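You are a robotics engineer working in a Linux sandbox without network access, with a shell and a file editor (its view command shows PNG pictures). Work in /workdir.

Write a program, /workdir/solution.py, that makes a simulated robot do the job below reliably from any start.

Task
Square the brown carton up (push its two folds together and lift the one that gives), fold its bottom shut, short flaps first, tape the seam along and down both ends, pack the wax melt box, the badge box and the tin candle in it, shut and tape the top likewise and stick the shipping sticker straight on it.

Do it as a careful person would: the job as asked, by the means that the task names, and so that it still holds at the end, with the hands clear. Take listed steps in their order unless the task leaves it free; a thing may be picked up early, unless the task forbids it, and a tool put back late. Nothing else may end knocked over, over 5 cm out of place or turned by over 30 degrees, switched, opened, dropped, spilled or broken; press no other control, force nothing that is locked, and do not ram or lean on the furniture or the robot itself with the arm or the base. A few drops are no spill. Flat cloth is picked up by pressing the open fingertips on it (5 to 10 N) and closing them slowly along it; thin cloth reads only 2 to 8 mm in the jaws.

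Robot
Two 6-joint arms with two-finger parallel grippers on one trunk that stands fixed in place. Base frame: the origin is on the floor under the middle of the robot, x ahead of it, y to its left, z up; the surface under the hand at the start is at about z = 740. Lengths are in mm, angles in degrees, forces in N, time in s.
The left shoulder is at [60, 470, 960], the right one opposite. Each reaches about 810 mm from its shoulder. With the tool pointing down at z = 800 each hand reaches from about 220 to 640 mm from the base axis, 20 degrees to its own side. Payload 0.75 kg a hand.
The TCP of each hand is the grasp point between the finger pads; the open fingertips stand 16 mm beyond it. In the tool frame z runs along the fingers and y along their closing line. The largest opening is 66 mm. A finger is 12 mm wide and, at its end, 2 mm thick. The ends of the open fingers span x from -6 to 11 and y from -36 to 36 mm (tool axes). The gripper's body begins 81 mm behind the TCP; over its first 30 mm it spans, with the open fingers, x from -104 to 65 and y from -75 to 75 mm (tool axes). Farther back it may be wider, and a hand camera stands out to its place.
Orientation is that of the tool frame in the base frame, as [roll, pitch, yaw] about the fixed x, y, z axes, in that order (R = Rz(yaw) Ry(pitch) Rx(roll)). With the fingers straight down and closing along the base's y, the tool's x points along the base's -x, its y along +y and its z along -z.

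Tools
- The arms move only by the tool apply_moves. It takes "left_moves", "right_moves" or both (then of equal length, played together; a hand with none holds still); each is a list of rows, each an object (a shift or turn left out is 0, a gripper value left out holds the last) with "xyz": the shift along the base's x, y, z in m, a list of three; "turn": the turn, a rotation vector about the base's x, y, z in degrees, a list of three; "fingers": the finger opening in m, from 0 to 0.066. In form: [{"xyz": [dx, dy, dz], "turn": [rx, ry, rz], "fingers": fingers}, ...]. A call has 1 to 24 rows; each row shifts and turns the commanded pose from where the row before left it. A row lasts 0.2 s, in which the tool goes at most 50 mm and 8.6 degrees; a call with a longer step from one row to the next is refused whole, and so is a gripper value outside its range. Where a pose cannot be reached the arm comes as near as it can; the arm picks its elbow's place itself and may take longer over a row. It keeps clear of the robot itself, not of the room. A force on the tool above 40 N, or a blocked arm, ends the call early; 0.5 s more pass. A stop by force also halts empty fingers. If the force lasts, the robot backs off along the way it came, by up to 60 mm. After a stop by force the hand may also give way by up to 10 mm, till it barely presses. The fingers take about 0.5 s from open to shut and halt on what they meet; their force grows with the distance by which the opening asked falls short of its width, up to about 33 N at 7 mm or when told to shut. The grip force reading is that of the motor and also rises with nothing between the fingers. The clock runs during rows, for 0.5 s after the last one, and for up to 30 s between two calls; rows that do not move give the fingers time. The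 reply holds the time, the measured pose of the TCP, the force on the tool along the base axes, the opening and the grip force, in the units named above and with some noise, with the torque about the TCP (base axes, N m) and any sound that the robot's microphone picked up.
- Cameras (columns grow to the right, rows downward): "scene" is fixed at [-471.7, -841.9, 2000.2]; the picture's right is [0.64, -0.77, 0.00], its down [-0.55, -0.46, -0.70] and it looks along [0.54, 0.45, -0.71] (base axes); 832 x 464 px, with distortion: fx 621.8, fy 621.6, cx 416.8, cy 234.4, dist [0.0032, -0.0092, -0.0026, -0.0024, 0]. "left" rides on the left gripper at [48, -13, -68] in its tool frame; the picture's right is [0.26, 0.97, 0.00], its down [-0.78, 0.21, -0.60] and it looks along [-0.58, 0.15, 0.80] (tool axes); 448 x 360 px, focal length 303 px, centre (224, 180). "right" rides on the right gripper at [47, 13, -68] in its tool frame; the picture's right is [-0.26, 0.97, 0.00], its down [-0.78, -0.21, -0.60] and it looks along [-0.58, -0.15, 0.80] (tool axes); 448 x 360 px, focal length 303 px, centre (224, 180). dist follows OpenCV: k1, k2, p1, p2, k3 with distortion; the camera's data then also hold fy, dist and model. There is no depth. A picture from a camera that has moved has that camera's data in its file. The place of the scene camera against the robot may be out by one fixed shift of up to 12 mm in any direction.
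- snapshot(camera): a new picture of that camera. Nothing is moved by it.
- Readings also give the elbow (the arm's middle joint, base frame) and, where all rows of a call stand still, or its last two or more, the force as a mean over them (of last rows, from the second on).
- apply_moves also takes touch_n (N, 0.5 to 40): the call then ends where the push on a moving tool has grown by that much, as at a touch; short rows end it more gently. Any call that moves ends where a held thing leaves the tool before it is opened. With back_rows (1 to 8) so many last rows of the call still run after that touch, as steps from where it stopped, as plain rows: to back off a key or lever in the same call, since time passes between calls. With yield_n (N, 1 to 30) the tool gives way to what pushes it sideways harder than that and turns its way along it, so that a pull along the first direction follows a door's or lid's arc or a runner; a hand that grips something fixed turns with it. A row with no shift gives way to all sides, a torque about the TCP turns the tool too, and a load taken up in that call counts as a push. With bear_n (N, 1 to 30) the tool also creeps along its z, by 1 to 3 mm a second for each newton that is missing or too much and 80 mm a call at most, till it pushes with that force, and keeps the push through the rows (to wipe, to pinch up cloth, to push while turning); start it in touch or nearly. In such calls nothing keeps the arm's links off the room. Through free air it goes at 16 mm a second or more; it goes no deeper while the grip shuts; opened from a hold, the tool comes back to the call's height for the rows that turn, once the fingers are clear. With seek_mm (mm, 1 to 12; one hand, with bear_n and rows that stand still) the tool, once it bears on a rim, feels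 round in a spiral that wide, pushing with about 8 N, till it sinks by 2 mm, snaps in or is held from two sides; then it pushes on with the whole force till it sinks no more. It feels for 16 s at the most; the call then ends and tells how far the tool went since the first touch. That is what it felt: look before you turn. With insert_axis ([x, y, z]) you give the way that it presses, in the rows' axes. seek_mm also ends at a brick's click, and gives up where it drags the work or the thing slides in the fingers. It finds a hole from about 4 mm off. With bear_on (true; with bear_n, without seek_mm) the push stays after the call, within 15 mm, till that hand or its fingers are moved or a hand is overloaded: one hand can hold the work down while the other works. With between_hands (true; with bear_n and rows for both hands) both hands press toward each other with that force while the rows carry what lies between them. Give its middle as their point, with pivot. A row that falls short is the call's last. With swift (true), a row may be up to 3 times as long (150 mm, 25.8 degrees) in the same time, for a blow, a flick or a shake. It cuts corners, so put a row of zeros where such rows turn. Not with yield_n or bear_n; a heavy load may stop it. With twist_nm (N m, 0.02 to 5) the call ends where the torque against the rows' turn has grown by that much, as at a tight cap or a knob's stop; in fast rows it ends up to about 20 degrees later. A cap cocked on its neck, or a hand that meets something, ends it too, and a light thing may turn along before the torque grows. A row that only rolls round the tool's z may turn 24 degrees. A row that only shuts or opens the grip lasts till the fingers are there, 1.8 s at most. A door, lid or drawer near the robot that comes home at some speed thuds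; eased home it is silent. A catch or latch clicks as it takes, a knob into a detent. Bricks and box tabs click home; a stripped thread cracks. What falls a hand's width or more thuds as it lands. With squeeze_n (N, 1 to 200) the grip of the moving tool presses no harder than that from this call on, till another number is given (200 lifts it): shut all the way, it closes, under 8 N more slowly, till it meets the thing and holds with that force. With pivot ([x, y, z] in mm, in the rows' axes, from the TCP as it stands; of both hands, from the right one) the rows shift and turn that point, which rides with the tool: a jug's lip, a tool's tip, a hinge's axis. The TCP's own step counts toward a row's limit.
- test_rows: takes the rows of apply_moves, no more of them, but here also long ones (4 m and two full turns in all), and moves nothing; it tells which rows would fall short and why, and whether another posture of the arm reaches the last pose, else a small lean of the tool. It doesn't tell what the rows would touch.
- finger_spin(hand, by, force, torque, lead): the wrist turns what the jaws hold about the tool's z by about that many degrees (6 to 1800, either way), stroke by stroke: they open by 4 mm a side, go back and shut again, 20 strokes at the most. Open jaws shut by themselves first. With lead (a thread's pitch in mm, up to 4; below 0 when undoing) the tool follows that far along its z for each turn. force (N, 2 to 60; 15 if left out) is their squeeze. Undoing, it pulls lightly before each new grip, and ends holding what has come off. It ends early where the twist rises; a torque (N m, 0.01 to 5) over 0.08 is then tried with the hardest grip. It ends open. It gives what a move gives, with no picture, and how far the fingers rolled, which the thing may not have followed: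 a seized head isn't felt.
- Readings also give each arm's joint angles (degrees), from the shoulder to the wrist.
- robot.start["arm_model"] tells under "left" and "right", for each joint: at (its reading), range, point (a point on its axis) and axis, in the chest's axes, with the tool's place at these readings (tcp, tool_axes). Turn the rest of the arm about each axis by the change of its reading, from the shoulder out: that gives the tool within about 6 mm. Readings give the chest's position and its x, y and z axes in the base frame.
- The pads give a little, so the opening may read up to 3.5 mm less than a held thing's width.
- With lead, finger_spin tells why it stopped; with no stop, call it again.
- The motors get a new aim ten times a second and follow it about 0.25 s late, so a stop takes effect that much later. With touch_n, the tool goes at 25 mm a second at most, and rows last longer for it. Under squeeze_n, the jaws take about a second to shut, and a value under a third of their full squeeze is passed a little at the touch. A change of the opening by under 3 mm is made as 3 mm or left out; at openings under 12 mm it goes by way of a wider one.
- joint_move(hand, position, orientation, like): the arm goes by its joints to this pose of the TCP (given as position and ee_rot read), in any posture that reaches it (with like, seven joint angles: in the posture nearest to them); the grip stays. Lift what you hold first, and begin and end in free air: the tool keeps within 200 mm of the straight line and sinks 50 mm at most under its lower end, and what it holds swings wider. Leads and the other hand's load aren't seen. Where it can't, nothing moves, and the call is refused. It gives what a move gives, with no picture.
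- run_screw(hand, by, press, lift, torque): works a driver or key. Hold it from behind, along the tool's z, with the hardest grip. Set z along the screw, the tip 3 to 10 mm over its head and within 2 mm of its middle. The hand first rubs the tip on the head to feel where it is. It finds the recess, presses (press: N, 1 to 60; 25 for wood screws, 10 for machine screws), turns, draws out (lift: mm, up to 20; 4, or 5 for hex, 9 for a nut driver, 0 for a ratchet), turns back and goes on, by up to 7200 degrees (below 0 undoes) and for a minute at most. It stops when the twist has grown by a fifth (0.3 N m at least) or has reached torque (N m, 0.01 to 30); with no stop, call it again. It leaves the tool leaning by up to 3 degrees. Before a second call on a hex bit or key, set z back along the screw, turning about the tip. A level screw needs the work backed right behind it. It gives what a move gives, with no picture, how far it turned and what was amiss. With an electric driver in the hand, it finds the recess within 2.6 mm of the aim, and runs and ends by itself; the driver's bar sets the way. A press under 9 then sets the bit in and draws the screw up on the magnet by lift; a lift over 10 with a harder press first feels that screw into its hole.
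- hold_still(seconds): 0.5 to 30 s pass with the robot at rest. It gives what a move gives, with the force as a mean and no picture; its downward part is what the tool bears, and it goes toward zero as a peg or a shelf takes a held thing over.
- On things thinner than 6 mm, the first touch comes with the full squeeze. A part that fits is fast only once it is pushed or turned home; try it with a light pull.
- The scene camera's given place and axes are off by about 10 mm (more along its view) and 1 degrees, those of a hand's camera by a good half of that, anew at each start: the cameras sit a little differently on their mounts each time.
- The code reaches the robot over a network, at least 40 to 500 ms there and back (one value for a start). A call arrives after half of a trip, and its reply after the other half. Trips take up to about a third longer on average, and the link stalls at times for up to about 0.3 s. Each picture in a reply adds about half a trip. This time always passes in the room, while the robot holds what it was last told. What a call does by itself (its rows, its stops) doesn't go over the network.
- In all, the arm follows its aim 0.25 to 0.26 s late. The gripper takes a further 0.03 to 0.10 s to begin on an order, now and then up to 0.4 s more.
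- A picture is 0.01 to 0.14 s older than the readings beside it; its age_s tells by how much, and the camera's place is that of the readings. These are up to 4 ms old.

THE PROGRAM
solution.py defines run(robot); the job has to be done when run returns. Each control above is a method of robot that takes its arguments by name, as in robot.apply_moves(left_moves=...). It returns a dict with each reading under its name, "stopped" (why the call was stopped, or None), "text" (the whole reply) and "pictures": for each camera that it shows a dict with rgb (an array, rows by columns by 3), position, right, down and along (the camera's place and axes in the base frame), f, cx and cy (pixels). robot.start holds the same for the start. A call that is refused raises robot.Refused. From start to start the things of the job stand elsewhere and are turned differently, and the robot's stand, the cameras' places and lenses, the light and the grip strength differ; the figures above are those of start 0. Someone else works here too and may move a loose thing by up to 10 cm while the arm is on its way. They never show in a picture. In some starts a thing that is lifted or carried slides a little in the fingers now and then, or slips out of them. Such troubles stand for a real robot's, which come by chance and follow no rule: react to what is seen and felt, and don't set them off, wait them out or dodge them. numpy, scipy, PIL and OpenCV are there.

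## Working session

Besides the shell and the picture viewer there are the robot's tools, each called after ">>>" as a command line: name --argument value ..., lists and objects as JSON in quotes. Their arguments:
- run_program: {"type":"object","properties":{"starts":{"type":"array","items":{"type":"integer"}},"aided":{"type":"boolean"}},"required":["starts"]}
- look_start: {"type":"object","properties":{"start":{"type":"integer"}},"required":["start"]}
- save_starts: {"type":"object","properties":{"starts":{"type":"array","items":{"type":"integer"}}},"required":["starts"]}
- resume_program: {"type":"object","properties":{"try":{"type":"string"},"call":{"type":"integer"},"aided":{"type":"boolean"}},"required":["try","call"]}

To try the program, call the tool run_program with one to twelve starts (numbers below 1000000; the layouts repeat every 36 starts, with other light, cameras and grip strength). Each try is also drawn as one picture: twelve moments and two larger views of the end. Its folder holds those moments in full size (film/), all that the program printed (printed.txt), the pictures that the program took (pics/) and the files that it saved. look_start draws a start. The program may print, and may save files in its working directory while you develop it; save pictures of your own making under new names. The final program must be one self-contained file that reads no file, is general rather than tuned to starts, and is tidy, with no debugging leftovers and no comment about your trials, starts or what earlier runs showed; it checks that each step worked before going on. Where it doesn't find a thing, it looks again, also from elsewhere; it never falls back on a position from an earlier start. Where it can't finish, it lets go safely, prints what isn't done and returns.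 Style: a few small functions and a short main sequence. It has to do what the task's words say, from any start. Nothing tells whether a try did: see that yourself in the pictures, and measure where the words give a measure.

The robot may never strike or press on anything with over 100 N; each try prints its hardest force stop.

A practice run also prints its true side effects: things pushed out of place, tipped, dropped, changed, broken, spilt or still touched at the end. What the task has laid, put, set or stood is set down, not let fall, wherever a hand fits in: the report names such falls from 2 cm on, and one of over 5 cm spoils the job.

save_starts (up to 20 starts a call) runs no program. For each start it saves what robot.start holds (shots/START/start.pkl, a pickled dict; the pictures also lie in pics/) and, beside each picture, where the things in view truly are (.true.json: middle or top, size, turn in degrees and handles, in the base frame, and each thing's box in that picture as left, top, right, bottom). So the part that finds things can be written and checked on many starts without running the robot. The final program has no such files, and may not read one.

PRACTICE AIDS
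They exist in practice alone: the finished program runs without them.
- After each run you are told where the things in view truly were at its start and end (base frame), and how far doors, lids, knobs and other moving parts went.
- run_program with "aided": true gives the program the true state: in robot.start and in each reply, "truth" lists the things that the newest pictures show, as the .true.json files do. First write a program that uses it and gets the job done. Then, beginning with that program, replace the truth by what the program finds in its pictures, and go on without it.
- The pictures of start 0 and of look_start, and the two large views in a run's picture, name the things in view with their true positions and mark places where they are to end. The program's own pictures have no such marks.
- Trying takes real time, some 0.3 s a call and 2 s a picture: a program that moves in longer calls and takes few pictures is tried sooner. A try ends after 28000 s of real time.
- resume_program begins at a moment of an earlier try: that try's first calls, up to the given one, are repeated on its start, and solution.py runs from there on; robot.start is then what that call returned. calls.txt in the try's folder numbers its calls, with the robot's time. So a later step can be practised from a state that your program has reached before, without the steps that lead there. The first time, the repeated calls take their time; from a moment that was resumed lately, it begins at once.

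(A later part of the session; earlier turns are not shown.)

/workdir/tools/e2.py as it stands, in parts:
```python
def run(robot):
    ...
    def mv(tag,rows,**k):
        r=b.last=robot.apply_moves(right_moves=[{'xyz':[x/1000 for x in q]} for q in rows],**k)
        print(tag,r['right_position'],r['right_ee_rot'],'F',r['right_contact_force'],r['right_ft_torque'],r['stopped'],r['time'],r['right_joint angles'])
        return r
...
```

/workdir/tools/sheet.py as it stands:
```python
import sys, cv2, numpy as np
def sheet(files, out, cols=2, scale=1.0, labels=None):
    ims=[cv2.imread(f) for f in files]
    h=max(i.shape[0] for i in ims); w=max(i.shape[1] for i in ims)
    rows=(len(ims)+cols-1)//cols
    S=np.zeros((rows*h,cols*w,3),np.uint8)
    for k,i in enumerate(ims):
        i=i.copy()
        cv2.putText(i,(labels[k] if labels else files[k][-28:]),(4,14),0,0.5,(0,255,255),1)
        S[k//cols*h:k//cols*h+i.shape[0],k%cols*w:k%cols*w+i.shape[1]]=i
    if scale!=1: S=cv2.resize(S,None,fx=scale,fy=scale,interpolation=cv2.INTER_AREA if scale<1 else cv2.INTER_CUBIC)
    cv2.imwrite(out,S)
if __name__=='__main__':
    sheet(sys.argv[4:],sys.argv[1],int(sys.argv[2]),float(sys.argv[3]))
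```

>>> run_program --starts '[0]' --aided true

```text
start 0: the program ran to its end; ended at 53 s after 48 calls; force stops 1, the hardest at 43 N; side effects: none; picture: runs/005_start0/film.png
truly, at the start (base frame, mm): brown carton middle [358.0, -149.0, 742.0], turned -79.0 degrees; wax melt box middle [340.0, 203.0, 756.0], turned -85.0 degrees; brown carton inside top [314.0, -157.0, 818.0], turned -79.0 degrees; badge box middle [248.0, 177.0, 754.0], turned 1.0 degrees; tin candle middle [279.0, 95.0, 758.0], turned -152.0 degrees; shipping sticker middle [473.0, 146.0, 815.0], turned -103.0 degrees; brown carton left wall middle [352.0, -119.0, 748.0], turned to 2.0 degrees (shut 90.0, open 0.0); brown carton back wall middle [386.0, -296.0, 751.0], turned to 178.0 degrees (shut 90.0, open 0.0); brown carton front top flap middle [445.0, -131.0, 742.0], turned to 0.0 degrees (shut 90.0, open 0.0); brown carton left top flap middle [435.0, -103.0, 748.0], turned to 0.0 degrees (shut 90.0, open 0.0); brown carton front bottom flap middle [270.0, -166.0, 742.0], turned to 0.0 degrees (shut 90.0, open 0.0); brown carton left bottom flap middle [268.0, -135.0, 748.0], turned to 0.0 degrees (shut 90.0, open 0.0); brown carton back top flap middle [474.0, -279.0, 751.0], turned to 0.0 degrees (shut 90.0, open 0.0); brown carton back bottom flap middle [299.0, -313.0, 751.0], turned to 0.0 degrees (shut 90.0, open 0.0); label feeder middle [498.0, 141.0, 777.0], turned -103.0 degrees; red tape gun middle [506.0, -491.0, 769.0], turned -8.0 degrees
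truly, at the end (base frame, mm): brown carton middle [358.0, -149.0, 742.0], turned -79.0 degrees; wax melt box middle [340.0, 203.0, 756.0], turned -85.0 degrees; brown carton inside top [314.0, -157.0, 818.0], turned -79.0 degrees; badge box middle [248.0, 177.0, 754.0], turned 1.0 degrees; tin candle middle [279.0, 95.0, 758.0], turned -152.0 degrees; shipping sticker middle [473.0, 146.0, 815.0], turned -103.0 degrees; red tape gun middle [506.0, -491.0, 769.0], turned -8.0 degrees; brown carton right bottom flap middle [309.0, -342.0, 744.0], turned to -0.0 degrees (shut 90.0, open 0.0); label feeder middle [498.0, 141.0, 777.0], turned -103.0 degrees; brown carton back bottom flap middle [299.0, -313.0, 751.0], turned to 0.0 degrees (shut 90.0, open 0.0); brown carton back wall middle [386.0, -296.0, 751.0], turned to 178.0 degrees (shut 90.0, open 0.0); brown carton left wall middle [352.0, -119.0, 748.0], turned to 2.0 degrees (shut 90.0, open 0.0); brown carton left top flap middle [435.0, -103.0, 748.0], turned to 0.0 degrees (shut 90.0, open 0.0); brown carton back top flap middle [474.0, -279.0, 751.0], turned to 0.0 degrees (shut 90.0, open 0.0); brown carton left bottom flap middle [268.0, -135.0, 748.0], turned to 0.0 degrees (shut 90.0, open 0.0); brown carton front top flap middle [445.0, -131.0, 742.0], turned to 0.0 degrees (shut 90.0, open 0.0)
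truly, parts that move: brown carton left wall turns from 90 (shut) to 0 (open) degrees: 2 at the start, 2 to 2 on the way, 2 at the end; brown carton back wall turns from 90 (shut) to 0 (open) degrees: 178 at the start, 178 to 178 on the way, 178 at the end; brown carton front top flap turns from 90 (shut) to 0 (open) degrees: 0 at the start, 0 to 0 on the way, 0 at the end; brown carton left top flap turns from 90 (shut) to 0 (open) degrees: 0 at the start, 0 to 0 on the way, 0 at the end; brown carton front bottom flap turns from 90 (shut) to 0 (open) degrees: 0 at the start, 0 to 0 on the way, 0 at the end; brown carton left bottom flap turns from 90 (shut) to 0 (open) degrees: 0 at the start, 0 to 0 on the way, 0 at the end; brown carton back top flap turns from 90 (shut) to 0 (open) degrees: 0 at the start, 0 to 0 on the way, 0 at the end; brown carton back bottom flap turns from 90 (shut) to 0 (open) degrees: 0 at the start, 0 to 0 on the way, 0 at the end
tre': [248.0, 177.0, 754.0], 'size': [75.0, 50.0, 28.0], 'yaw': 1.0, 'tilt': 0, 'foot_top_z': [740.0, 768.0]}, {'name': 'tin candle', 'centre': [279.0, 95.0, 758.0], 'size': [54.0, 54.0, 36.0], 'yaw': -152.0, 'tilt': 0, 'foot_top_z': [740.0, 776.0]}, {'name': 'shipping sticker', 'centre': [473.0, 146.0, 815.0], 'size': [76.0, 114.0, 0.0], 'yaw': -103.0, 'tilt': 0, 'foot_top_z': [814.0, 816.0]}, {'name': 'red tape gun', 'centre': [506.0, -491.0, 769.0], 'size': [307.0, 125.0, 58.0], 'yaw': -8.0, 'tilt': 0, 'foot_top_z': [740.0, 798.0], 'handles': [[411.0, -496.0, 769.0]]}, {'name': 'label feeder', 'centre': [498.0, 141.0, 777.0], 'size': [120.0, 118.0, 75.0], 'yaw': -103.0, 'tilt': 0, 'foot_top_z': [740.0, 815.0]}, {'name': 'brown carton back bottom flap', 'centre': [299.0, -313.0, 751.0], 'handles': [[277.0, -352.0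, 751.0]], 'moves': 'turns', 'axis': [0.19, -0.98, 0.0], 'pivot': [337.0, -305.0, 751.0], 'now': 0.0, 'shut_open': [90.0, 0.0]}, {'name': 'brown carton back wall', 'centre': [386.0, -296.0, 751.0], 'moves': 'turns', 'axis': [-0.98, -0.19, 0.0], 'pivot': [407.0, -399.0, 749.0], 'now': 178.0, 'shut_open': [90.0, 0.0]}, {'name': 'brown carton left wall', 'centre': [352.0, -119.0, 748.0], 'moves': 'turns', 'axis': [-0.98, -0.19, 0.0], 'pivot': [366.0, -193.0, 749.0], 'now': 2.0, 'shut_open': [90.0, 0.0]}, {'name': 'brown carton left top flap', 'centre': [435.0, -103.0, 748.0], 'handles': [[464.0, -97.0, 748.0]], 'moves': 'turns', 'axis': [-0.19, 0.98, -0.03], 'pivot': [398.0, -110.0, 748.0], 'now': 0.0, 'shut_open': [90.0, 0.0]}, {'name': 'brown carton back top flap', 'centre': [474.0, -279.0, 751.0], 'handles': [[503.0, -273.0, 751.0]], 'moves': 'turns', 'axis': [-0.19, 0.98, 0.0], 'pivot': [436.0, -286.0, 751.0], 'now': 0.0, 'shut_open': [90.0, 0.0]}, {'name': 'brown carton left bottom flap', 'centre': [268.0, -135.0, 748.0], 'handles': [[244.0, -165.0, 749.0]], 'moves': 'turns', 'axis': [0.19, -0.98, 0.03], 'pivot': [306.0, -128.0, 748.0], 'now': 0.0, 'shut_open': [90.0, 0.0]}, {'name': 'brown carton front top flap', 'centre': [445.0, -131.0, 742.0], 'handles': [[474.0, -126.0, 742.0]], 'moves': 'turns', 'axis': [0.19, -0.98, 0.0], 'pivot': [407.0, -139.0, 742.0], 'now': 0.0, 'shut_open': [90.0, 0.0]}, {'name': 'brown carton front bottom flap', 'centre': [270.0, -166.0, 742.0], 'handles': [[235.0, -138.0, 742.0]], 'moves': 'turns', 'axis': [-0.19, 0.98, 0.0], 'pivot': [308.0, -158.0, 742.0], 'now': 0.0, 'shut_open': [90.0, 0.0]}], 'pictures': {}}
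```

```bash
cd /workdir; cut -c1-420 runs/005_start0/printed.txt | grep -v '^left_\|^chest\|^right_' | sed 's/, / /g'
```

```text
zero [368.8 -194.0 979.6] [-179.4 -0.6 -179.9] F [-0.6 -0.5 -0.9] [0.03 -0.01 0.0] None 0.8 [41.8 12.6 0.0 89.1 0.0 79.3 41.6]
zero [368.8 -194.0 979.6] [-179.4 -0.6 -179.9] F [-0.4 -0.9 -0.4] [0.03 -0.03 -0.03] None 1.6 [41.8 12.6 0.0 89.0 0.0 79.3 41.6]
+2z [368.0 -194.5 979.7] [-179.2 -0.8 -179.9] F [-1.0 -0.6 -0.7] [0.07 -0.05 0.0] None 2.4 [41.8 12.6 0.0 89.0 0.0 79.5 41.6]
+2z [367.6 -194.8 980.6] [-179.1 -1.0 -179.9] F [-0.9 -2.5 -2.4] [0.06 -0.05 0.0] None 3.1 [41.8 12.6 0.0 88.8 0.0 80.0 41.6]
+2z [367.3 -194.9 981.6] [-179.0 -1.1 -179.9] F [-1.0 0.4 -1.7] [0.06 -0.07 0.0] None 3.9 [41.8 12.6 0.0 88.7 0.0 80.3 41.6]
+2z [367.1 -195.2 982.6] [-178.9 -1.2 -179.9] F [-0.9 -1.6 -0.6] [0.06 -0.11 0.02] None 4.7 [41.8 12.6 0.0 88.5 0.0 80.5 41.6]
+2z [367.8 -194.5 985.2] [-179.0 -1.1 -179.8] F [0.2 -0.8 -1.2] [0.08 -0.06 0.0] None 5.5 [41.8 12.6 0.0 88.0 0.0 80.9 41.6]
+2z [367.8 -194.7 986.7] [-179.0 -1.2 -179.8] F [-0.8 -1.2 -1.7] [0.06 -0.05 0.02] None 6.2 [41.8 12.5 0.0 87.7 0.0 81.3 41.6]
-2z [367.9 -194.6 986.9] [-179.0 -1.1 -179.8] F [0.8 0.9 0.4] [-0.07 0.05 0.0] None 7.0 [41.8 12.5 0.0 87.7 0.0 81.3 41.6]
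-2z [368.7 -194.0 986.8] [-179.1 -0.9 -179.8] F [0.9 0.6 0.6] [-0.06 0.09 0.02] None 7.8 [41.8 12.5 0.0 87.7 0.0 81.1 41.6]
-2z [369.7 -193.3 986.9] [-179.4 -0.7 -179.8] F [1.7 1.5 1.2] [-0.05 0.09 -0.01] None 8.6 [41.8 12.5 0.0 87.7 0.0 80.7 41.6]
-2z [369.8 -192.9 986.1] [-179.5 -0.5 -179.8] F [1.2 1.0 1.6] [-0.06 0.09 -0.04] None 9.4 [41.8 12.5 0.0 87.9 0.0 80.4 41.6]
-2z [369.5 -193.4 983.7] [-179.4 -0.6 -179.8] F [1.6 1.8 0.6] [-0.03 0.1 0.01] None 10.2 [41.8 12.5 0.0 88.3 0.0 80.0 41.6]
-2z [369.6 -193.2 982.2] [-179.5 -0.5 -179.8] F [1.2 0.9 1.5] [-0.05 0.1 0.01] None 10.9 [41.8 12.5 0.0 88.6 0.0 79.6 41.6]
-2z [369.0 -193.5 980.1] [-179.5 -0.6 -179.9] F [1.1 1.4 0.4] [-0.02 0.09 0.0] None 11.7 [41.8 12.5 0.0 89.0 0.0 79.3 41.6]
-2z [369.3 -193.3 979.0] [-179.6 -0.4 -179.9] F [1.2 1.3 1.4] [-0.05 0.11 -0.01] None 12.5 [41.8 12.5 0.0 89.2 0.0 78.8 41.6]
right to [ 350. -600.  790.] got [ 342.5 -597.1  790.2] rot err [ 0.9  0.6 -0.2] F [-2.7 1.3 0.1] None t 15.1 []
zero [343.0 -597.3 789.8] [179.1 -0.5 -180.0] F [-1.7 0.8 -0.4] [-0.01 0.07 0.0] None 16.2 [-24.6 15.6 0.0 128.6 1.0 36.7 -25.5]
touch [345.5 -598.2 755.8] [179.1 -0.4 179.9] F [-2.0 0.9 6.9] [0.0 -0.04 0.05] stopped in row 11 (right hand): the force on the tool changed by as much as was asked; the commanded pose now lies on the row's line as far along as the tool got 19.1 [-24.6 21.9 0.0 128.5 1.2 30.4 -25.6]
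time: 19.1
right joints allow a turn about the tool's z of: [200.0 -150.0]
stopped in row 11 (right hand): the force on the tool changed by as much as was asked; the commanded pose now lies on the row's line as far along as the tool got
zero [345.5 -598.2 755.9] [179.1 -0.4 179.9] F [-2.9 1.5 4.4] [-0.02 -0.05 0.01] None 20.2 [-24.6 21.9 0.0 128.4 1.2 30.5 -25.6]
-2z [345.5 -598.2 755.9] [179.1 -0.4 179.9] F [-4.5 1.4 6.3] [0.05 0.08 0.03] None 21.4 [-24.6 21.9 0.0 128.4 1.2 30.5 -25.6]
-2z [345.6 -598.2 755.7] [179.1 -0.4 179.9] F [-6.0 1.5 12.2] [0.04 0.16 0.01] None 22.6 [-24.6 21.9 0.0 128.4 1.2 30.4 -25.6]
-2z [345.7 -598.4 755.5] [179.1 -0.4 179.9] F [-9.0 3.2 21.7] [0.09 0.17 0.04] None 23.8 [-24.6 22.0 0.0 128.4 1.2 30.4 -25.6]
-2z [345.8 -598.5 755.3] [179.1 -0.3 179.9] F [-11.3 5.1 28.5] [0.1 0.21 0.05] None 25.0 [-24.6 22.0 0.0 128.4 1.2 30.3 -25.6]
-2z [345.8 -598.5 755.2] [179.2 -0.3 179.9] F [-13.4 5.0 35.5] [0.12 0.27 0.01] None 26.2 [-24.6 22.0 0.0 128.4 1.2 30.2 -25.6]
-2z [345.8 -598.2 755.7] [179.1 -0.5 -179.7] F [-5.8 2.4 16.5] [0.06 0.15 0.01] stopped in row 3 (right hand): the force on the tool passed its limit at 43 N (the readings are from after the stop); the commanded pose is now the measured one 27.1 [-24.6 22.0 0.0 128.3 1.3 30.6 -26.0]
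-2z [346.0 -598.3 755.7] [179.1 -0.4 -179.8] F [-2.4 2.1 13.5] [0.06 0.12 0.03] None 28.3 [-24.6 22.0 0.0 128.4 1.3 30.5 -25.9]
-2z [346.1 -598.4 755.5] [179.1 -0.3 -179.8] F [-5.6 3.5 21.4] [0.09 0.16 0.06] None 29.5 [-24.6 21.9 0.0 128.4 1.3 30.3 -25.9]
+2z [346.0 -598.4 755.6] [179.1 -0.3 -179.8] F [-3.9 3.8 17.1] [0.08 0.11 0.08] None 30.7 [-24.6 21.9 0.0 128.5 1.3 30.3 -25.9]
+2z [345.9 -598.3 755.7] [179.1 -0.3 -179.8] F [-3.8 1.7 11.0] [-0.02 -0.02 0.08] None 31.9 [-24.6 21.9 0.0 128.5 1.3 30.3 -25.9]
+2z [345.8 -598.1 755.9] [179.1 -0.3 -179.9] F [-0.4 2.4 2.8] [-0.01 -0.06 0.01] None 33.0 [-24.6 21.8 0.0 128.5 1.3 30.4 -25.9]
+2z [345.3 -597.6 756.1] [179.1 -0.4 180.0] F [0.6 0.2 -1.4] [-0.02 -0.11 -0.01] None 34.2 [-24.5 21.8 0.0 128.5 1.3 30.5 -25.6]
+2z [344.1 -597.0 756.6] [178.9 -0.8 180.0] F [0.7 0.2 -2.7] [-0.07 -0.09 0.01] None 35.4 [-24.5 21.7 0.0 128.5 1.3 31.0 -25.6]
+2z [343.7 -597.0 758.1] [178.8 -0.9 179.9] F [0.9 -0.4 -2.9] [-0.02 -0.1 0.03] None 36.6 [-24.6 21.5 0.0 128.5 1.3 31.4 -25.6]
+2z [343.8 -597.0 760.6] [178.8 -0.9 179.9] F [0.4 0.1 -2.3] [0.0 -0.09 -0.01] None 37.8 [-24.6 21.0 0.0 128.5 1.3 31.8 -25.6]
+2z [344.4 -597.4 762.5] [178.9 -0.7 179.9] F [0.4 -0.3 -2.4] [-0.01 -0.08 -0.01] None 39.0 [-24.6 20.7 0.0 128.5 1.3 32.0 -25.6]
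+2z [344.1 -597.2 763.9] [178.9 -0.8 179.9] F [0.3 0.0 -1.6] [-0.02 -0.12 -0.03] None 40.1 [-24.6 20.4 0.0 128.4 1.3 32.4 -25.6]
+2z [344.3 -597.4 765.3] [178.9 -0.8 179.9] F [1.0 -0.3 -2.3] [-0.02 -0.1 0.0] None 41.3 [-24.6 20.1 0.0 128.4 1.2 32.6 -25.6]
up [343.5 -596.9 786.0] [178.9 -0.7 179.9] F [1.5 0.1 -2.4] [-0.02 -0.07 0.01] None 42.1 [-24.6 16.5 0.0 128.4 1.2 36.3 -25.5]
bear [347.2 -598.4 762.5] [179.3 0.1 179.8] F [-0.5 0.3 1.5] [0.03 0.1 -0.01] None 44.7 [-24.6 20.7 0.0 128.4 1.3 31.1 -25.5]
time: 44.7
right joints allow a turn about the tool's z of: [200.0 -150.0]
stops so far: 1 the hardest at 43 N
zero [347.1 -598.4 762.3] [179.3 0.1 179.8] F [-0.7 -0.6 0.8] [0.09 0.07 0.02] None 45.9 [-24.6 20.7 0.0 128.4 1.3 31.1 -25.5]
+2z [347.0 -598.4 762.3] [179.3 0.1 179.8] F [0.2 -0.5 0.4] [0.0 0.02 -0.01] None 47.0 [-24.6 20.7 0.0 128.5 1.2 31.1 -25.5]
+2z [346.0 -598.3 762.4] [179.2 -0.2 179.8] F [0.2 -0.3 -0.6] [-0.04 -0.06 0.0] None 48.2 [-24.6 20.7 0.0 128.5 1.2 31.4 -25.5]
+2z [344.9 -597.9 762.5] [179.0 -0.5 179.8] F [1.0 -0.3 -3.0] [-0.01 -0.08 0.01] None 49.4 [-24.6 20.7 0.0 128.5 1.2 31.8 -25.5]
+2z [344.2 -597.2 763.2] [178.9 -0.7 179.8] F [0.5 0.2 -2.3] [-0.05 -0.06 0.01] None 50.6 [-24.6 20.6 0.0 128.5 1.2 32.1 -25.5]
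+2z [344.7 -597.5 766.1] [179.0 -0.6 179.8] F [1.5 -0.6 -3.3] [-0.02 -0.08 0.01] None 51.8 [-24.6 20.0 0.0 128.5 1.2 32.5 -25.5]
up [343.0 -596.6 784.1] [178.8 -0.9 179.8] F [-0.3 0.1 -2.0] [-0.03 -0.09 -0.02] None 52.5 [-24.6 16.7 0.0 128.5 1.2 36.2 -25.4]
{'stopped': None 'text': 'right hand would fall short: row 1 (row 1: joint 2 at its end (1 is at the shoulder); short by 201.0 mm and 0.0 degrees; no clear posture reaches the last pose from here)' 'right hand would fall short': 'row 1 (row 1: joint 2 at its end (1 is at the shoulder); short by 201.0 mm and 0.0 degrees; no clear posture reaches the last pose from here)' 'truth': [{'name': 'brown carton' 'centre':
```

```bash
cd /workdir
cat > tools/base.py <<'E'
import numpy as np, cv2, json, time, pickle
from scipy.spatial.transform import Rotation as Rot
np.set_printoptions(precision=1, suppress=True, linewidth=200)
UP=np.array([0,0,1.]); TABLE=740.
def A(*v): return np.array(v, float)
def unit(v): v=np.asarray(v,float); return v/np.linalg.norm(v)
def sind(a): return np.sin(np.radians(a))
def cosd(a): return np.cos(np.radians(a))
def rot(axis,deg): return Rot.from_rotvec(unit(axis)*np.radians(deg)).as_matrix()
def rotvec(R): return Rot.from_matrix(R).as_rotvec(degrees=True)
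def frame(z, x=None, y=None):
    z=unit(z)
    if y is not None:
        y=unit(np.asarray(y,float)-z*np.dot(y,z)); x=np.cross(y,z)
    else:
        x=unit(np.asarray(x,float)-z*np.dot(x,z)); y=np.cross(z,x)
    return np.c_[x,y,z]
DOWN=frame([0,0,-1],x=[-1,0,0])
SIDE={'left':1,'right':-1}
LIM=A([-175,175],[-104,70],[2,178],[-175,175],[-105,126],[-175,175])
def fk(h,q):
    """q: six angles as read (without the dummy third)."""
    s=SIDE[h]; Y=[0,1,0]; Z=[0,0,1]
    R=rot(Z,-s*q[0])@rot(Y,q[1]); p=A(60,470*s,960)+R@A(60,0,300); el=p
    R=R@rot(Y,q[2]); p=p+R@A(0,0,300); wr=p
    R=R@rot(Z,-s*q[3])@rot(Y,q[4])@rot(Z,-s*q[5])
    return p+R@A(0,0,200),R,el,wr
def ik(h,p,R):
    s=SIDE[h]; w=np.asarray(p)-200*R[:,2]-A(60,470*s,960)
    yaw=np.degrees(np.arctan2(w[1],w[0])); r=np.hypot(w[0],w[1]); d=np.linalg.norm(w); a=np.hypot(60,300)
    c=(d*d-a*a-300**2)/(2*a*300)
    if abs(c)>1: return []
    bend=np.degrees(np.arccos(c)); off=np.degrees(np.arctan2(60,300))
    up=np.degrees(np.arctan2(r,w[2])-np.arctan2(300*sind(bend),a+300*cosd(bend)))
    q2,q3=up-off,bend+off
    M=(rot([0,0,1],yaw)@rot([0,1,0],q2+q3)).T@R
    e=Rot.from_matrix(M).as_euler('ZYZ',degrees=True)
    wrap=lambda a:(a+180)%360-180
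    return [A(-s*yaw,q2,q3,-s*e[0],e[1],-s*e[2]),A(-s*yaw,q2,q3,wrap(-s*e[0]+180),-e[1],wrap(-s*e[2]+180))]
def margin(q): return min((q-LIM[:,0]).min(),(LIM[:,1]-q).min())
LOG=None
def log(*a):
    global LOG
    if LOG is None: LOG=open('log.txt','w')
    print(*a,file=LOG,flush=True)
class Bot:
    def __init__(s, robot):
        s.r=robot; s.last=robot.start; s.cmd={}; s.n=0; s.shots=[]
        for h in SIDE: s.cmd[h]=s.pose(h)
        s.T={}; s.note(robot.start)
    def note(s,r):
        for t in r.get('truth') or []: s.T[t['name'].replace('brown carton ','')]=t
    def pose(s,h):
        return np.array(s.last[h+'_position'],float), Rot.from_euler('xyz',s.last[h+'_ee_rot'],degrees=True).as_matrix()
    def q(s,h): return np.delete(s.last[h+'_joint angles'],2)
    def force(s,h): return np.array(s.last[h+'_contact_force'])
    def snap(s,cam,tag=''):
        r=s.r.snapshot(camera=cam); s.n+=1; s.note(r)
        pic=r['pictures'][cam]
        s.shots.append(dict(n=s.n,cam=cam,tag=tag,pic={k:v for k,v in pic.items() if k!='rgb'},last={k:v for k,v in s.last.items() if k not in('pictures','truth','text')},truth=r.get('truth')))
        pickle.dump(s.shots,open('shots.pkl','wb'))
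        tr={t['name'].replace('brown carton ',''):t for t in r.get('truth') or []}
        sh=lambda n:''.join(w[0] for w in n.split())
        c=tr.get('brown carton'); 
        log(f'  [{s.n}] snap',cam,tag,' '.join(f"{sh(n)}={t['now']:.0f}" for n,t in tr.items() if 'now' in t), (c['centre'],c['yaw'],c['tilt']) if c else '')
        return pic
    def play(s,paths,step=45,turn=8,tag='',**kw):
        """paths: hand -> list of (p,R[,fingers]); all lists of equal length."""
        rows={h:[] for h in paths}; at={h:s.cmd[h] for h in paths}; poses={h:[] for h in paths}
        for i in range(len(next(iter(paths.values())))):
            d={h:(np.asarray(paths[h][i][0])-at[h][0],rotvec(paths[h][i][1]@at[h][1].T)) for h in paths}
            n=int(max(1,*[np.ceil(max(np.linalg.norm(a)/step,np.linalg.norm(b)/turn)-1e-6) for a,b in d.values()]))
            for h,(a,b) in d.items():
                for k in range(1,n+1):
                    row={'xyz':list(a/n/1000),'turn':list(b/n)}
                    if len(paths[h][i])>2 and paths[h][i][2] is not None: row['fingers']=paths[h][i][2]/1000
                    rows[h].append(row); poses[h].append((at[h][0]+a*k/n,Rot.from_rotvec(b*k/n,degrees=True).as_matrix()@at[h][1]))
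                at[h]=(np.asarray(paths[h][i][0],float),paths[h][i][1])
        N=len(next(iter(rows.values())))
        for i in range(0,N,24):
            s.last=s.r.apply_moves(**{h+'_moves':rows[h][i:i+24] for h in rows},**kw); s.n+=1
            st=s.last['stopped']
            for h in paths:
                if st:
                    p,R=s.pose(h)
                    if 'along as the tool got' in st:
                        P=np.array([s.cmd[h][0]]+[x[0] for x in poses[h][i:i+24]])
                        k=int(st.split('row ')[1].split()[0]); a=P[k]-P[k-1]
                        t=np.dot(p-P[k-1],a)/max(np.dot(a,a),1e-9)
                        s.cmd[h]=(P[k-1]+t*a,poses[h][i+k-1][1])
                    else: s.cmd[h]=(p,R)
                else: s.cmd[h]=poses[h][min(i+23,N-1)]
            if st: break
        extra=[l for l in s.last['text'].split('\n') if not l.startswith(('left_','right_','chest','time','stops so')) and 'joints allow' not in l]
        for h in paths:
            p,R=s.pose(h)
            log(f'[{s.n}]',tag,h[0],'at',p,'err',p-at[h][0],rotvec(R@at[h][1].T),'F',s.force(h),'op',s.last[h+'_opening'],'q',np.round(s.q(h)).astype(int))
        if extra: log('    ',' | '.join(extra)[:400])
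        return st
    def go(s,h,p=None,R=None,f=None,**kw):
        return s.play({h:[(s.cmd[h][0] if p is None else p,s.cmd[h][1] if R is None else R,f)]},**kw)
    def by(s,h,d,**kw): return s.go(h,s.cmd[h][0]+d,**kw)
    def grip(s,h,f,n=4,**kw): return s.play({h:[(*s.cmd[h],f)]*n},tag='grip',**kw)
    def settle(s,h,p,R,n=2):
        s.go(h,p,R)
        for i in range(n):
            q,Q=s.pose(h)
            s.go(h,s.cmd[h][0]+(p-q),R@Q.T@s.cmd[h][1],tag='settle')
    def jump(s,h,p,R,like=None):
        kw={'like':list(np.insert(like,2,0))} if like is not None else {}
        s.last=s.r.joint_move(hand=h,position=list(p),orientation=list(Rot.from_matrix(R).as_euler('xyz',degrees=True)),**kw); s.n+=1
        s.cmd[h]=(np.asarray(p,float),R); q,Q=s.pose(h)
        log(f'[{s.n}] jump',h,q,'err',q-p,rotvec(Q@R.T),'q',np.round(s.q(h)).astype(int),s.last['stopped'] or '')
def tip(p,R): return np.asarray(p)-16*R[:,2],R
E
python3 - <<'E'
exec(open('/workdir/tools/base.py').read())
for h,q,e in [('left',[52.6, 19.6, 76.1, 0.0, 85.3, 52.3],[179.2, -0.6, 179.8]),('right',[45.1, 6.4, 97.2, -16.5, 62.7, 50.6],[-179.6, 20.7, -179.7])]:
    p,R,el,wr=fk(h,q); print(p,Rot.from_matrix(R).as_euler('xyz',degrees=True),e,el, ik(h,p,R))
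E
```

```text
[334.6 110.8 992.7] [179.2  -0.6 179.7] [179.2, -0.6, 179.8] [ 155.5  345.2 1222.5] [array([52.6, 19.6, 76.1, -0. , 85.3, 52.3]), array([  52.6,   19.6,   76.1, -180. ,  -85.3, -127.7])]
[ 401.9 -198.4  993.7] [-179.6   20.6 -179.6] [-179.6, 20.7, -179.7] [ 125.7 -404.1 1251.4] [array([ 45.1,   6.4,  97.2, -16.5,  62.7,  50.6]), array([  45.1,    6.4,   97.2,  163.5,  -62.7, -129.4])]
```

```bash
cd /workdir; cat > tools/e3.py <<'E'
def run(robot):
    b=Bot(robot)
    c=b.T['brown carton']; o=A(*c['centre'][:2],TABLE); u=A(cosd(c['yaw']),sind(c['yaw']),0); v=np.cross(UP,u)
    P=lambda a,bb,z:o+a*u+bb*v+z*UP
    RL=frame(sind(35)*u-cosd(35)*UP,x=-u)
    RR=frame(-sind(10)*u-cosd(10)*UP,x=u)
    b.play({'left':[tip(P(-125,0,120),RL)+(50,)],'right':[tip(P(275,0,120),RR)+(50,)]})
    b.snap('left'); b.snap('right'); b.snap('scene')
    b.settle('left',*tip(P(-125,0,25),RL),n=1); b.settle('right',*tip(P(275,0,25),RR),n=1)
    for h in SIDE:
        b.by(h,A(0,0,-35),step=4,touch_n=4,tag='down')
        b.by(h,A(0,0,3))
    b.snap('left'); b.snap('right')
    b.by('left',10*u,step=4)
    b.by('right',-45*u,step=3,touch_n=7,tag='push')
    b.snap('left'); b.snap('right'); b.snap('scene')
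    p0=b.cmd['right'][0]-2*u
    for th in [6,10,15,20,30,45,60]:
        b.go('right',p0+150*((cosd(th)-1)*u+(sind(th)-sind(2))*UP),step=6,tag=f'th{th}')
        b.snap('scene')
E
cat tools/base.py tools/e3.py > solution.py
```

```text
(no output)
```

>>> run_program --starts '[1]' --aided true

```text
start 1: the program ran to its end; ended at 33 s after 33 calls; force stops 0; side effects: none; picture: runs/006_start1/film.png
truly, at the start (base frame, mm): brown carton middle [478.0, -95.0, 742.0], turned -95.0 degrees; wax melt box middle [263.0, -47.0, 756.0], turned -89.0 degrees; brown carton inside top [434.0, -91.0, 818.0], turned -95.0 degrees; badge box middle [343.0, 236.0, 754.0], turned -71.0 degrees; tin candle middle [316.0, 120.0, 758.0], turned -171.0 degrees; shipping sticker middle [466.0, 189.0, 815.0], turned -69.0 degrees; label feeder middle [490.0, 198.0, 777.0], turned -69.0 degrees; brown carton front bottom flap middle [390.0, -87.0, 742.0], turned to 0.0 degrees (shut 90.0, open 0.0); brown carton left bottom flap middle [397.0, -58.0, 748.0], turned to 0.0 degrees (shut 90.0, open 0.0); brown carton back bottom flap middle [376.0, -237.0, 751.0], turned to 0.0 degrees (shut 90.0, open 0.0); brown carton left wall middle [481.0, -65.0, 748.0], turned to 2.0 degrees (shut 90.0, open 0.0); brown carton back wall middle [465.0, -245.0, 751.0], turned to 178.0 degrees (shut 90.0, open 0.0); brown carton left top flap middle [566.0, -73.0, 748.0], turned to 0.0 degrees (shut 90.0, open 0.0); brown carton front top flap middle [567.0, -103.0, 742.0], turned to 0.0 degrees (shut 90.0, open 0.0); brown carton back top flap middle [553.0, -253.0, 751.0], turned to 0.0 degrees (shut 90.0, open 0.0)
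truly, at the end (base frame, mm): brown carton middle [487.0, -71.0, 742.0], turned -99.0 degrees; wax melt box middle [263.0, -47.0, 756.0], turned -89.0 degrees; brown carton inside top [442.0, -64.0, 818.0], turned -99.0 degrees; badge box middle [343.0, 236.0, 754.0], turned -71.0 degrees; tin candle middle [316.0, 120.0, 758.0], turned -171.0 degrees; shipping sticker middle [466.0, 189.0, 815.0], turned -69.0 degrees; brown carton left wall middle [491.0, -41.0, 748.0], turned to 2.0 degrees (shut 90.0, open 0.0); brown carton left bottom flap middle [407.0, -28.0, 748.0], turned to 0.0 degrees (shut 90.0, open 0.0); brown carton left top flap middle [575.0, -54.0, 748.0], turned to 0.0 degrees (shut 90.0, open 0.0); brown carton back wall middle [464.0, -219.0, 751.0], turned to 178.0 degrees (shut 90.0, open 0.0); brown carton front bottom flap middle [399.0, -57.0, 742.0], turned to 0.0 degrees (shut 90.0, open 0.0); brown carton front top flap middle [574.0, -84.0, 742.0], turned to 0.0 degrees (shut 90.0, open 0.0); brown carton back top flap middle [552.0, -232.0, 751.0], turned to 0.0 degrees (shut 90.0, open 0.0); brown carton back bottom flap middle [376.0, -205.0, 751.0], turned to 0.0 degrees (shut 90.0, open 0.0); label feeder middle [490.0, 198.0, 777.0], turned -69.0 degrees; leaflet middle [736.0, -181.0, 873.0], turned -93.0 degrees
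truly, parts that move: brown carton front bottom flap turns from 90 (shut) to 0 (open) degrees: 0 at the start, 0 to 0 on the way, 0 at the end; brown carton left bottom flap turns from 90 (shut) to 0 (open) degrees: 0 at the start, 0 to 0 on the way, 0 at the end; brown carton back bottom flap turns from 90 (shut) to 0 (open) degrees: 0 at the start, 0 to 0 on the way, 0 at the end; brown carton left wall turns from 90 (shut) to 0 (open) degrees: 2 at the start, 2 to 2 on the way, 2 at the end; brown carton back wall turns from 90 (shut) to 0 (open) degrees: 178 at the start, 178 to 178 on the way, 178 at the end; brown carton left top flap turns from 90 (shut) to 0 (open) degrees: 0 at the start, 0 to 0 on the way, 0 at the end; brown carton front top flap turns from 90 (shut) to 0 (open) degrees: 0 at the start, 0 to 0 on the way, 0 at the end; brown carton back top flap turns from 90 (shut) to 0 (open) degrees: 0 at the start, 0 to 0 on the way, 0 at the end
```

```bash
cd /workdir; cat > tools/show.py <<'E'
import sys,glob,os
sys.path.insert(0,'/workdir/tools')
from sheet import sheet
import cv2,numpy as np
# usage: show.py [run|-] cols width n n n ...   (n: picture numbers; 'all', 'scene', 'left', 'right')
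run=sorted(glob.glob('/workdir/runs/*'))[-1] if sys.argv[1]=='-' else glob.glob(f'/workdir/runs/{sys.argv[1]}*')[0]
cols=int(sys.argv[2]); W=int(sys.argv[3]); fs=sorted(glob.glob(run+'/pics/*.png')); sel=[]
for a in sys.argv[4:]:
    if a=='all': sel+=[f for f in fs if '/000_' not in f]
    elif a=='film': sel+=sorted(glob.glob(run+'/film/*.png'))
    elif a in('scene','left','right'): sel+=[f for f in fs if a in os.path.basename(f) and '/000_' not in f]
    elif '-' in a:
        lo,hi=a.rstrip('slr').split('-'); c=a[-1] if a[-1] in 'slr' else ''
        sel+=[f for f in fs if int(lo)<=int(os.path.basename(f).split('_')[0])<=int(hi) and os.path.basename(f).split('_')[1].startswith(c)]
    else: sel+=[f for f in fs if int(os.path.basename(f).split('_')[0])==int(a)]
ims=[]
for f in sel:
    i=cv2.imread(f); h=int(W*(0.56 if all('scene' in g or 'film' in g for g in sel) else 0.8)); k=min(W/i.shape[1],h/i.shape[0])
    i=cv2.resize(i,None,fx=k,fy=k,interpolation=cv2.INTER_AREA if k<1 else cv2.INTER_CUBIC)
    o=np.zeros((h,W,3),np.uint8); o[:min(h,i.shape[0]),:min(W,i.shape[1])]=i[:h,:W]
    cv2.putText(o,os.path.basename(f)[:-4],(3,14),0,0.5,(0,255,255),1); ims.append(o)
while len(ims)%cols: ims.append(ims[0]*0)
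cv2.imwrite('/workdir/view/a.png',np.vstack([np.hstack(ims[i:i+cols]) for i in range(0,len(ims),cols)]))
E
cat > tools/lg <<'E'
#!/bin/bash
cat $(ls -d /workdir/runs/${1}* | tail -1)/log.txt | tr -s ' ' | sed 's/\[ /[/g; s/the commanded pose now.*got//; s/the force on the tool changed by as much as was asked/TOUCH/'
E
chmod +x tools/lg; tools/lg; python3 tools/show.py - 3 500 all
```

```text
[1] l at [487.5 39.9 869.4] err [-2.2 1.2 -3.7] [0.3 1.3 -0.6] F [-3.9 2.2 0.1] op 50.0 q [36 46 61 36 60 -75]
[1] r at [446.8 -372.1 877.8] err [-7. -0.4 2. ] [0.3 2.1 -0. ] F [-2.6 -0.5 0.2] op 50.0 q [9 16 106 12 59 -82]
 [2] snap left lw=2 lbf=0 bw=178 ltf=0 bbf=0 btf=0 fbf=0 ftf=0 ([478.0, -95.0, 742.0], -95.0, 0)
 [3] snap right lw=2 rw=2 lbf=0 bw=178 ltf=0 rbf=-0 rtf=-0 bbf=0 btf=0 ([478.0, -95.0, 742.0], -95.0, 0)
 [4] snap scene lw=2 rw=2 lbf=0 bw=178 ltf=0 rbf=-0 rtf=-0 bbf=0 btf=0 ([478.0, -95.0, 742.0], -95.0, 0)
[5] l at [490.5 37. 786.3] err [0.8 -1.7 8.2] [-0.4 1.2 -0.2] F [-4.2 3.4 12.5] op 50.0 q [36 55 62 40 52 -82]
[6] settle l at [494.4 36.4 786.9] err [5.5 -3.9 17. ] [-1.2 1. 1.1] F [-1.8 2.1 18.3] op 50.0 q [36 54 64 41 49 -82]
[7] r at [452.5 -371.4 787.7] err [-1.3 0.3 6.9] [0.4 1.2 0.2] F [0.6 -0.1 1.4] op 50.0 q [9 27 109 15 44 -87]
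[8] settle r at [454.2 -372.6 780. ] err [-0.9 -0.6 6.2] [0.7 1.2 0.1] F [1. 1.6 1.4] op 50.0 q [9 28 110 15 41 -87]
[9] down l at [494.6 36.2 787.2] err [5.7 -4.1 52.3] [-1.4 1.1 1.2] F [-0.8 0.7 1.1] op 50.0 q [36 54 64 41 49 -82]
 stopped in row 3 (left hand): TOUCH; 
[10] l at [494.7 36.3 787. ] err [5.8 -4. -3.2] [-1.2 0.9 1.2] F [-0.2 1.3 0.1] op 50.0 q [36 54 64 41 49 -82]
[11] down r at [456.1 -372.4 757.3] err [1. -0.4 18.5] [0.7 0.7 -0.3] F [0.4 -0.1 5.2] op 50.0 q [9 31 110 16 37 -88]
 stopped in row 9 (right hand): TOUCH; 
[12] r at [453.9 -372.2 757. ] err [-1.2 -0.2 -3.3] [0.7 1.3 -0.2] F [1.4 0.1 -1.4] op 50.0 q [9 31 110 16 38 -88]
 [13] snap left rw=2 lw=2 rtf=-0 bw=178 rbf=-0 ltf=0 lbf=0 btf=0 bbf=0 ([478.0, -95.0, 742.0], -95.0, 0)
 [14] snap right rw=2 lw=2 rtf=-0 bw=178 ltf=0 lbf=0 btf=0 bbf=0 ftf=0 ([478.0, -95.0, 742.0], -95.0, 0)
[15] l at [494.5 27.1 791.7] err [6.5 -3.3 1.5] [-1.6 0.6 1.3] F [-3.6 2.8 0.3] op 50.0 q [36 54 62 40 49 -80]
[16] push r at [457.3 -330.3 761.4] err [-1.7 -3.1 1.1] [0.7 1. -0.3] F [-3.9 -0.6 0.3] op 50.0 q [15 32 107 15 38 -82]
 [17] snap left lw=2 rw=2 rtf=-0 bw=178 lbf=0 ltf=0 btf=0 fbf=0 ftf=0 bbf=0 ([486.0, -73.0, 742.0], -99.0, 0)
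 [18] snap right lw=2 rw=2 bw=178 lbf=0 ltf=0 btf=0 fbf=0 ftf=0 bbf=0 ([486.0, -73.0, 742.0], -99.0, 0)
 [19] snap scene lw=2 rw=2 bw=178 lbf=0 ltf=0 btf=0 fbf=0 ftf=0 bbf=0 ([486.0, -73.0, 742.0], -99.0, 0)
[20] th6 r at [453.9 -328.2 762.3] err [-5.3 -3.8 -8.4] [0.3 2.1 -0.3] F [-1.3 -0.9 -2.5] op 50.0 q [15 32 106 15 40 -80]
 [21] snap scene lw=2 rw=2 bw=178 lbf=0 ltf=0 btf=0 fbf=0 ftf=0 bbf=0 ([487.0, -71.0, 742.0], -99.0, 0)
[22] th10 r at [454.3 -326.5 770.4] err [-5.1 -3.5 -10.7] [0.3 2.3 -0.2] F [-0.6 0.6 -3.2] op 50.0 q [16 31 106 14 41 -80]
 [23] snap scene lw=2 rw=2 bw=178 lbf=0 ltf=0 btf=0 fbf=0 ftf=0 bbf=0 ([487.0, -71.0, 742.0], -99.0, 0)
[24] th15 r at [454.9 -324.1 784. ] err [-4.7 -4. -9.9] [0.3 2.3 -0.3] F [-0.5 0. -2.3] op 50.0 q [16 29 106 14 43 -79]
 [25] snap scene lw=2 rw=2 bw=178 lbf=0 ltf=0 btf=0 fbf=0 ftf=0 bbf=0 ([487.0, -71.0, 742.0], -99.0, 0)
[26] th20 r at [455.2 -319.7 796.6] err [-4.8 -3.5 -9.8] [0.2 2.4 -0.2] F [0.2 -0.2 -3.3] op 50.0 q [16 28 105 13 45 -77]
 [27] snap scene lw=2 rw=2 bw=178 lbf=0 ltf=0 fbf=0 btf=0 ftf=0 bbf=0 ([487.0, -71.0, 742.0], -99.0, 0)
[28] th30 r at [456.6 -310.1 819.6] err [-4.3 -4.9 -10.5] [0.2 2.5 -0.3] F [-0.5 -0.4 -2.4] op 50.0 q [18 26 103 12 49 -75]
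 [29] snap scene lw=2 rw=2 lbf=0 bw=178 ltf=0 fbf=0 btf=0 ftf=0 bbf=0 ([487.0, -71.0, 742.0], -99.0, 0)
[30] th45 r at [460.4 -285.7 849.5] err [-2.6 -4.2 -11.6] [0. 2.4 -0.2] F [0. -0.5 -2.1] op 50.0 q [21 24 99 11 54 -70]
 [31] snap scene lw=2 lbf=0 rw=2 bw=178 ltf=0 fbf=0 ftf=0 btf=0 bbf=0 ([487.0, -71.0, 742.0], -99.0, 0)
[32] th60 r at [465.2 -253.2 876. ] err [-0.5 -2.7 -9. ] [0.1 2. -0.2] F [-1.6 -0.9 -2.4] op 50.0 q [24 24 93 10 59 -65]
 [33] snap scene lw=2 lbf=0 ltf=0 bw=178 rw=2 fbf=0 ftf=0 btf=0 bbf=0 ([487.0, -71.0, 742.0], -99.0, 0)
```

View /workdir/view/a.png

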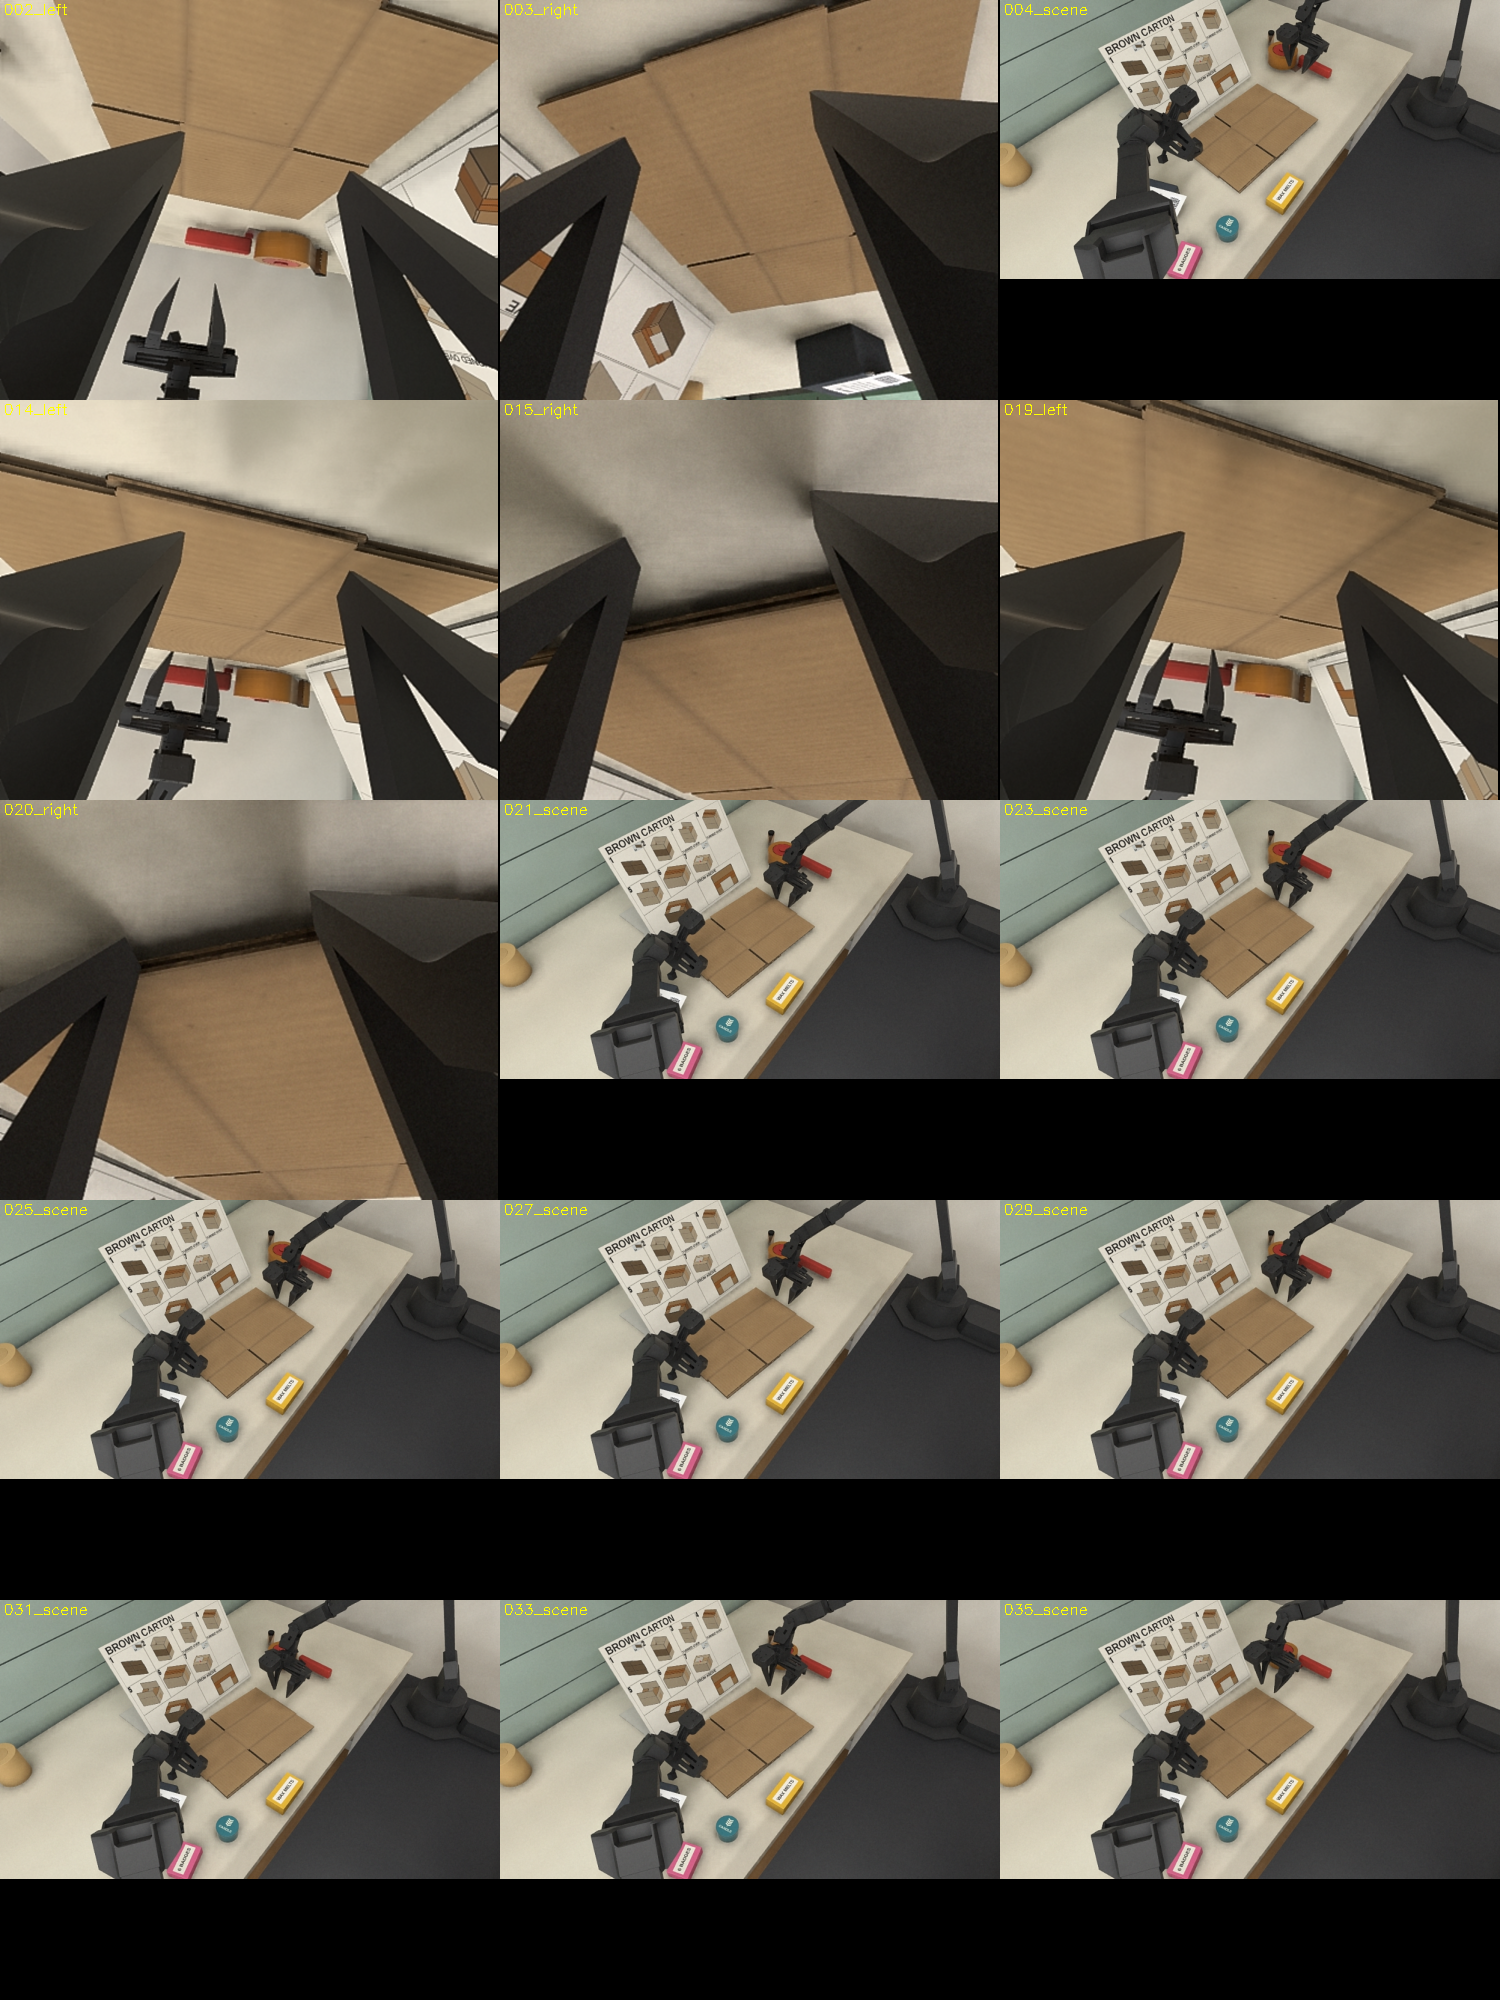

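>>> save_starts --starts '[72,108,144,180,216,252,288,324]'

```text
shots/72: start.pkl, pics/000_scene.true.json, pics/000_right.true.json, pics/000_left.true.json
shots/108: start.pkl, pics/000_scene.true.json, pics/000_right.true.json, pics/000_left.true.json
shots/144: start.pkl, pics/000_scene.true.json, pics/000_right.true.json, pics/000_left.true.json
shots/180: start.pkl, pics/000_scene.true.json, pics/000_right.true.json, pics/000_left.true.json
shots/216: start.pkl, pics/000_scene.true.json, pics/000_right.true.json, pics/000_left.true.json
shots/252: start.pkl, pics/000_scene.true.json, pics/000_right.true.json, pics/000_left.true.json
shots/288: start.pkl, pics/000_scene.true.json, pics/000_right.true.json, pics/000_left.true.json
shots/324: start.pkl, pics/000_scene.true.json, pics/000_right.true.json, pics/000_left.true.json
```

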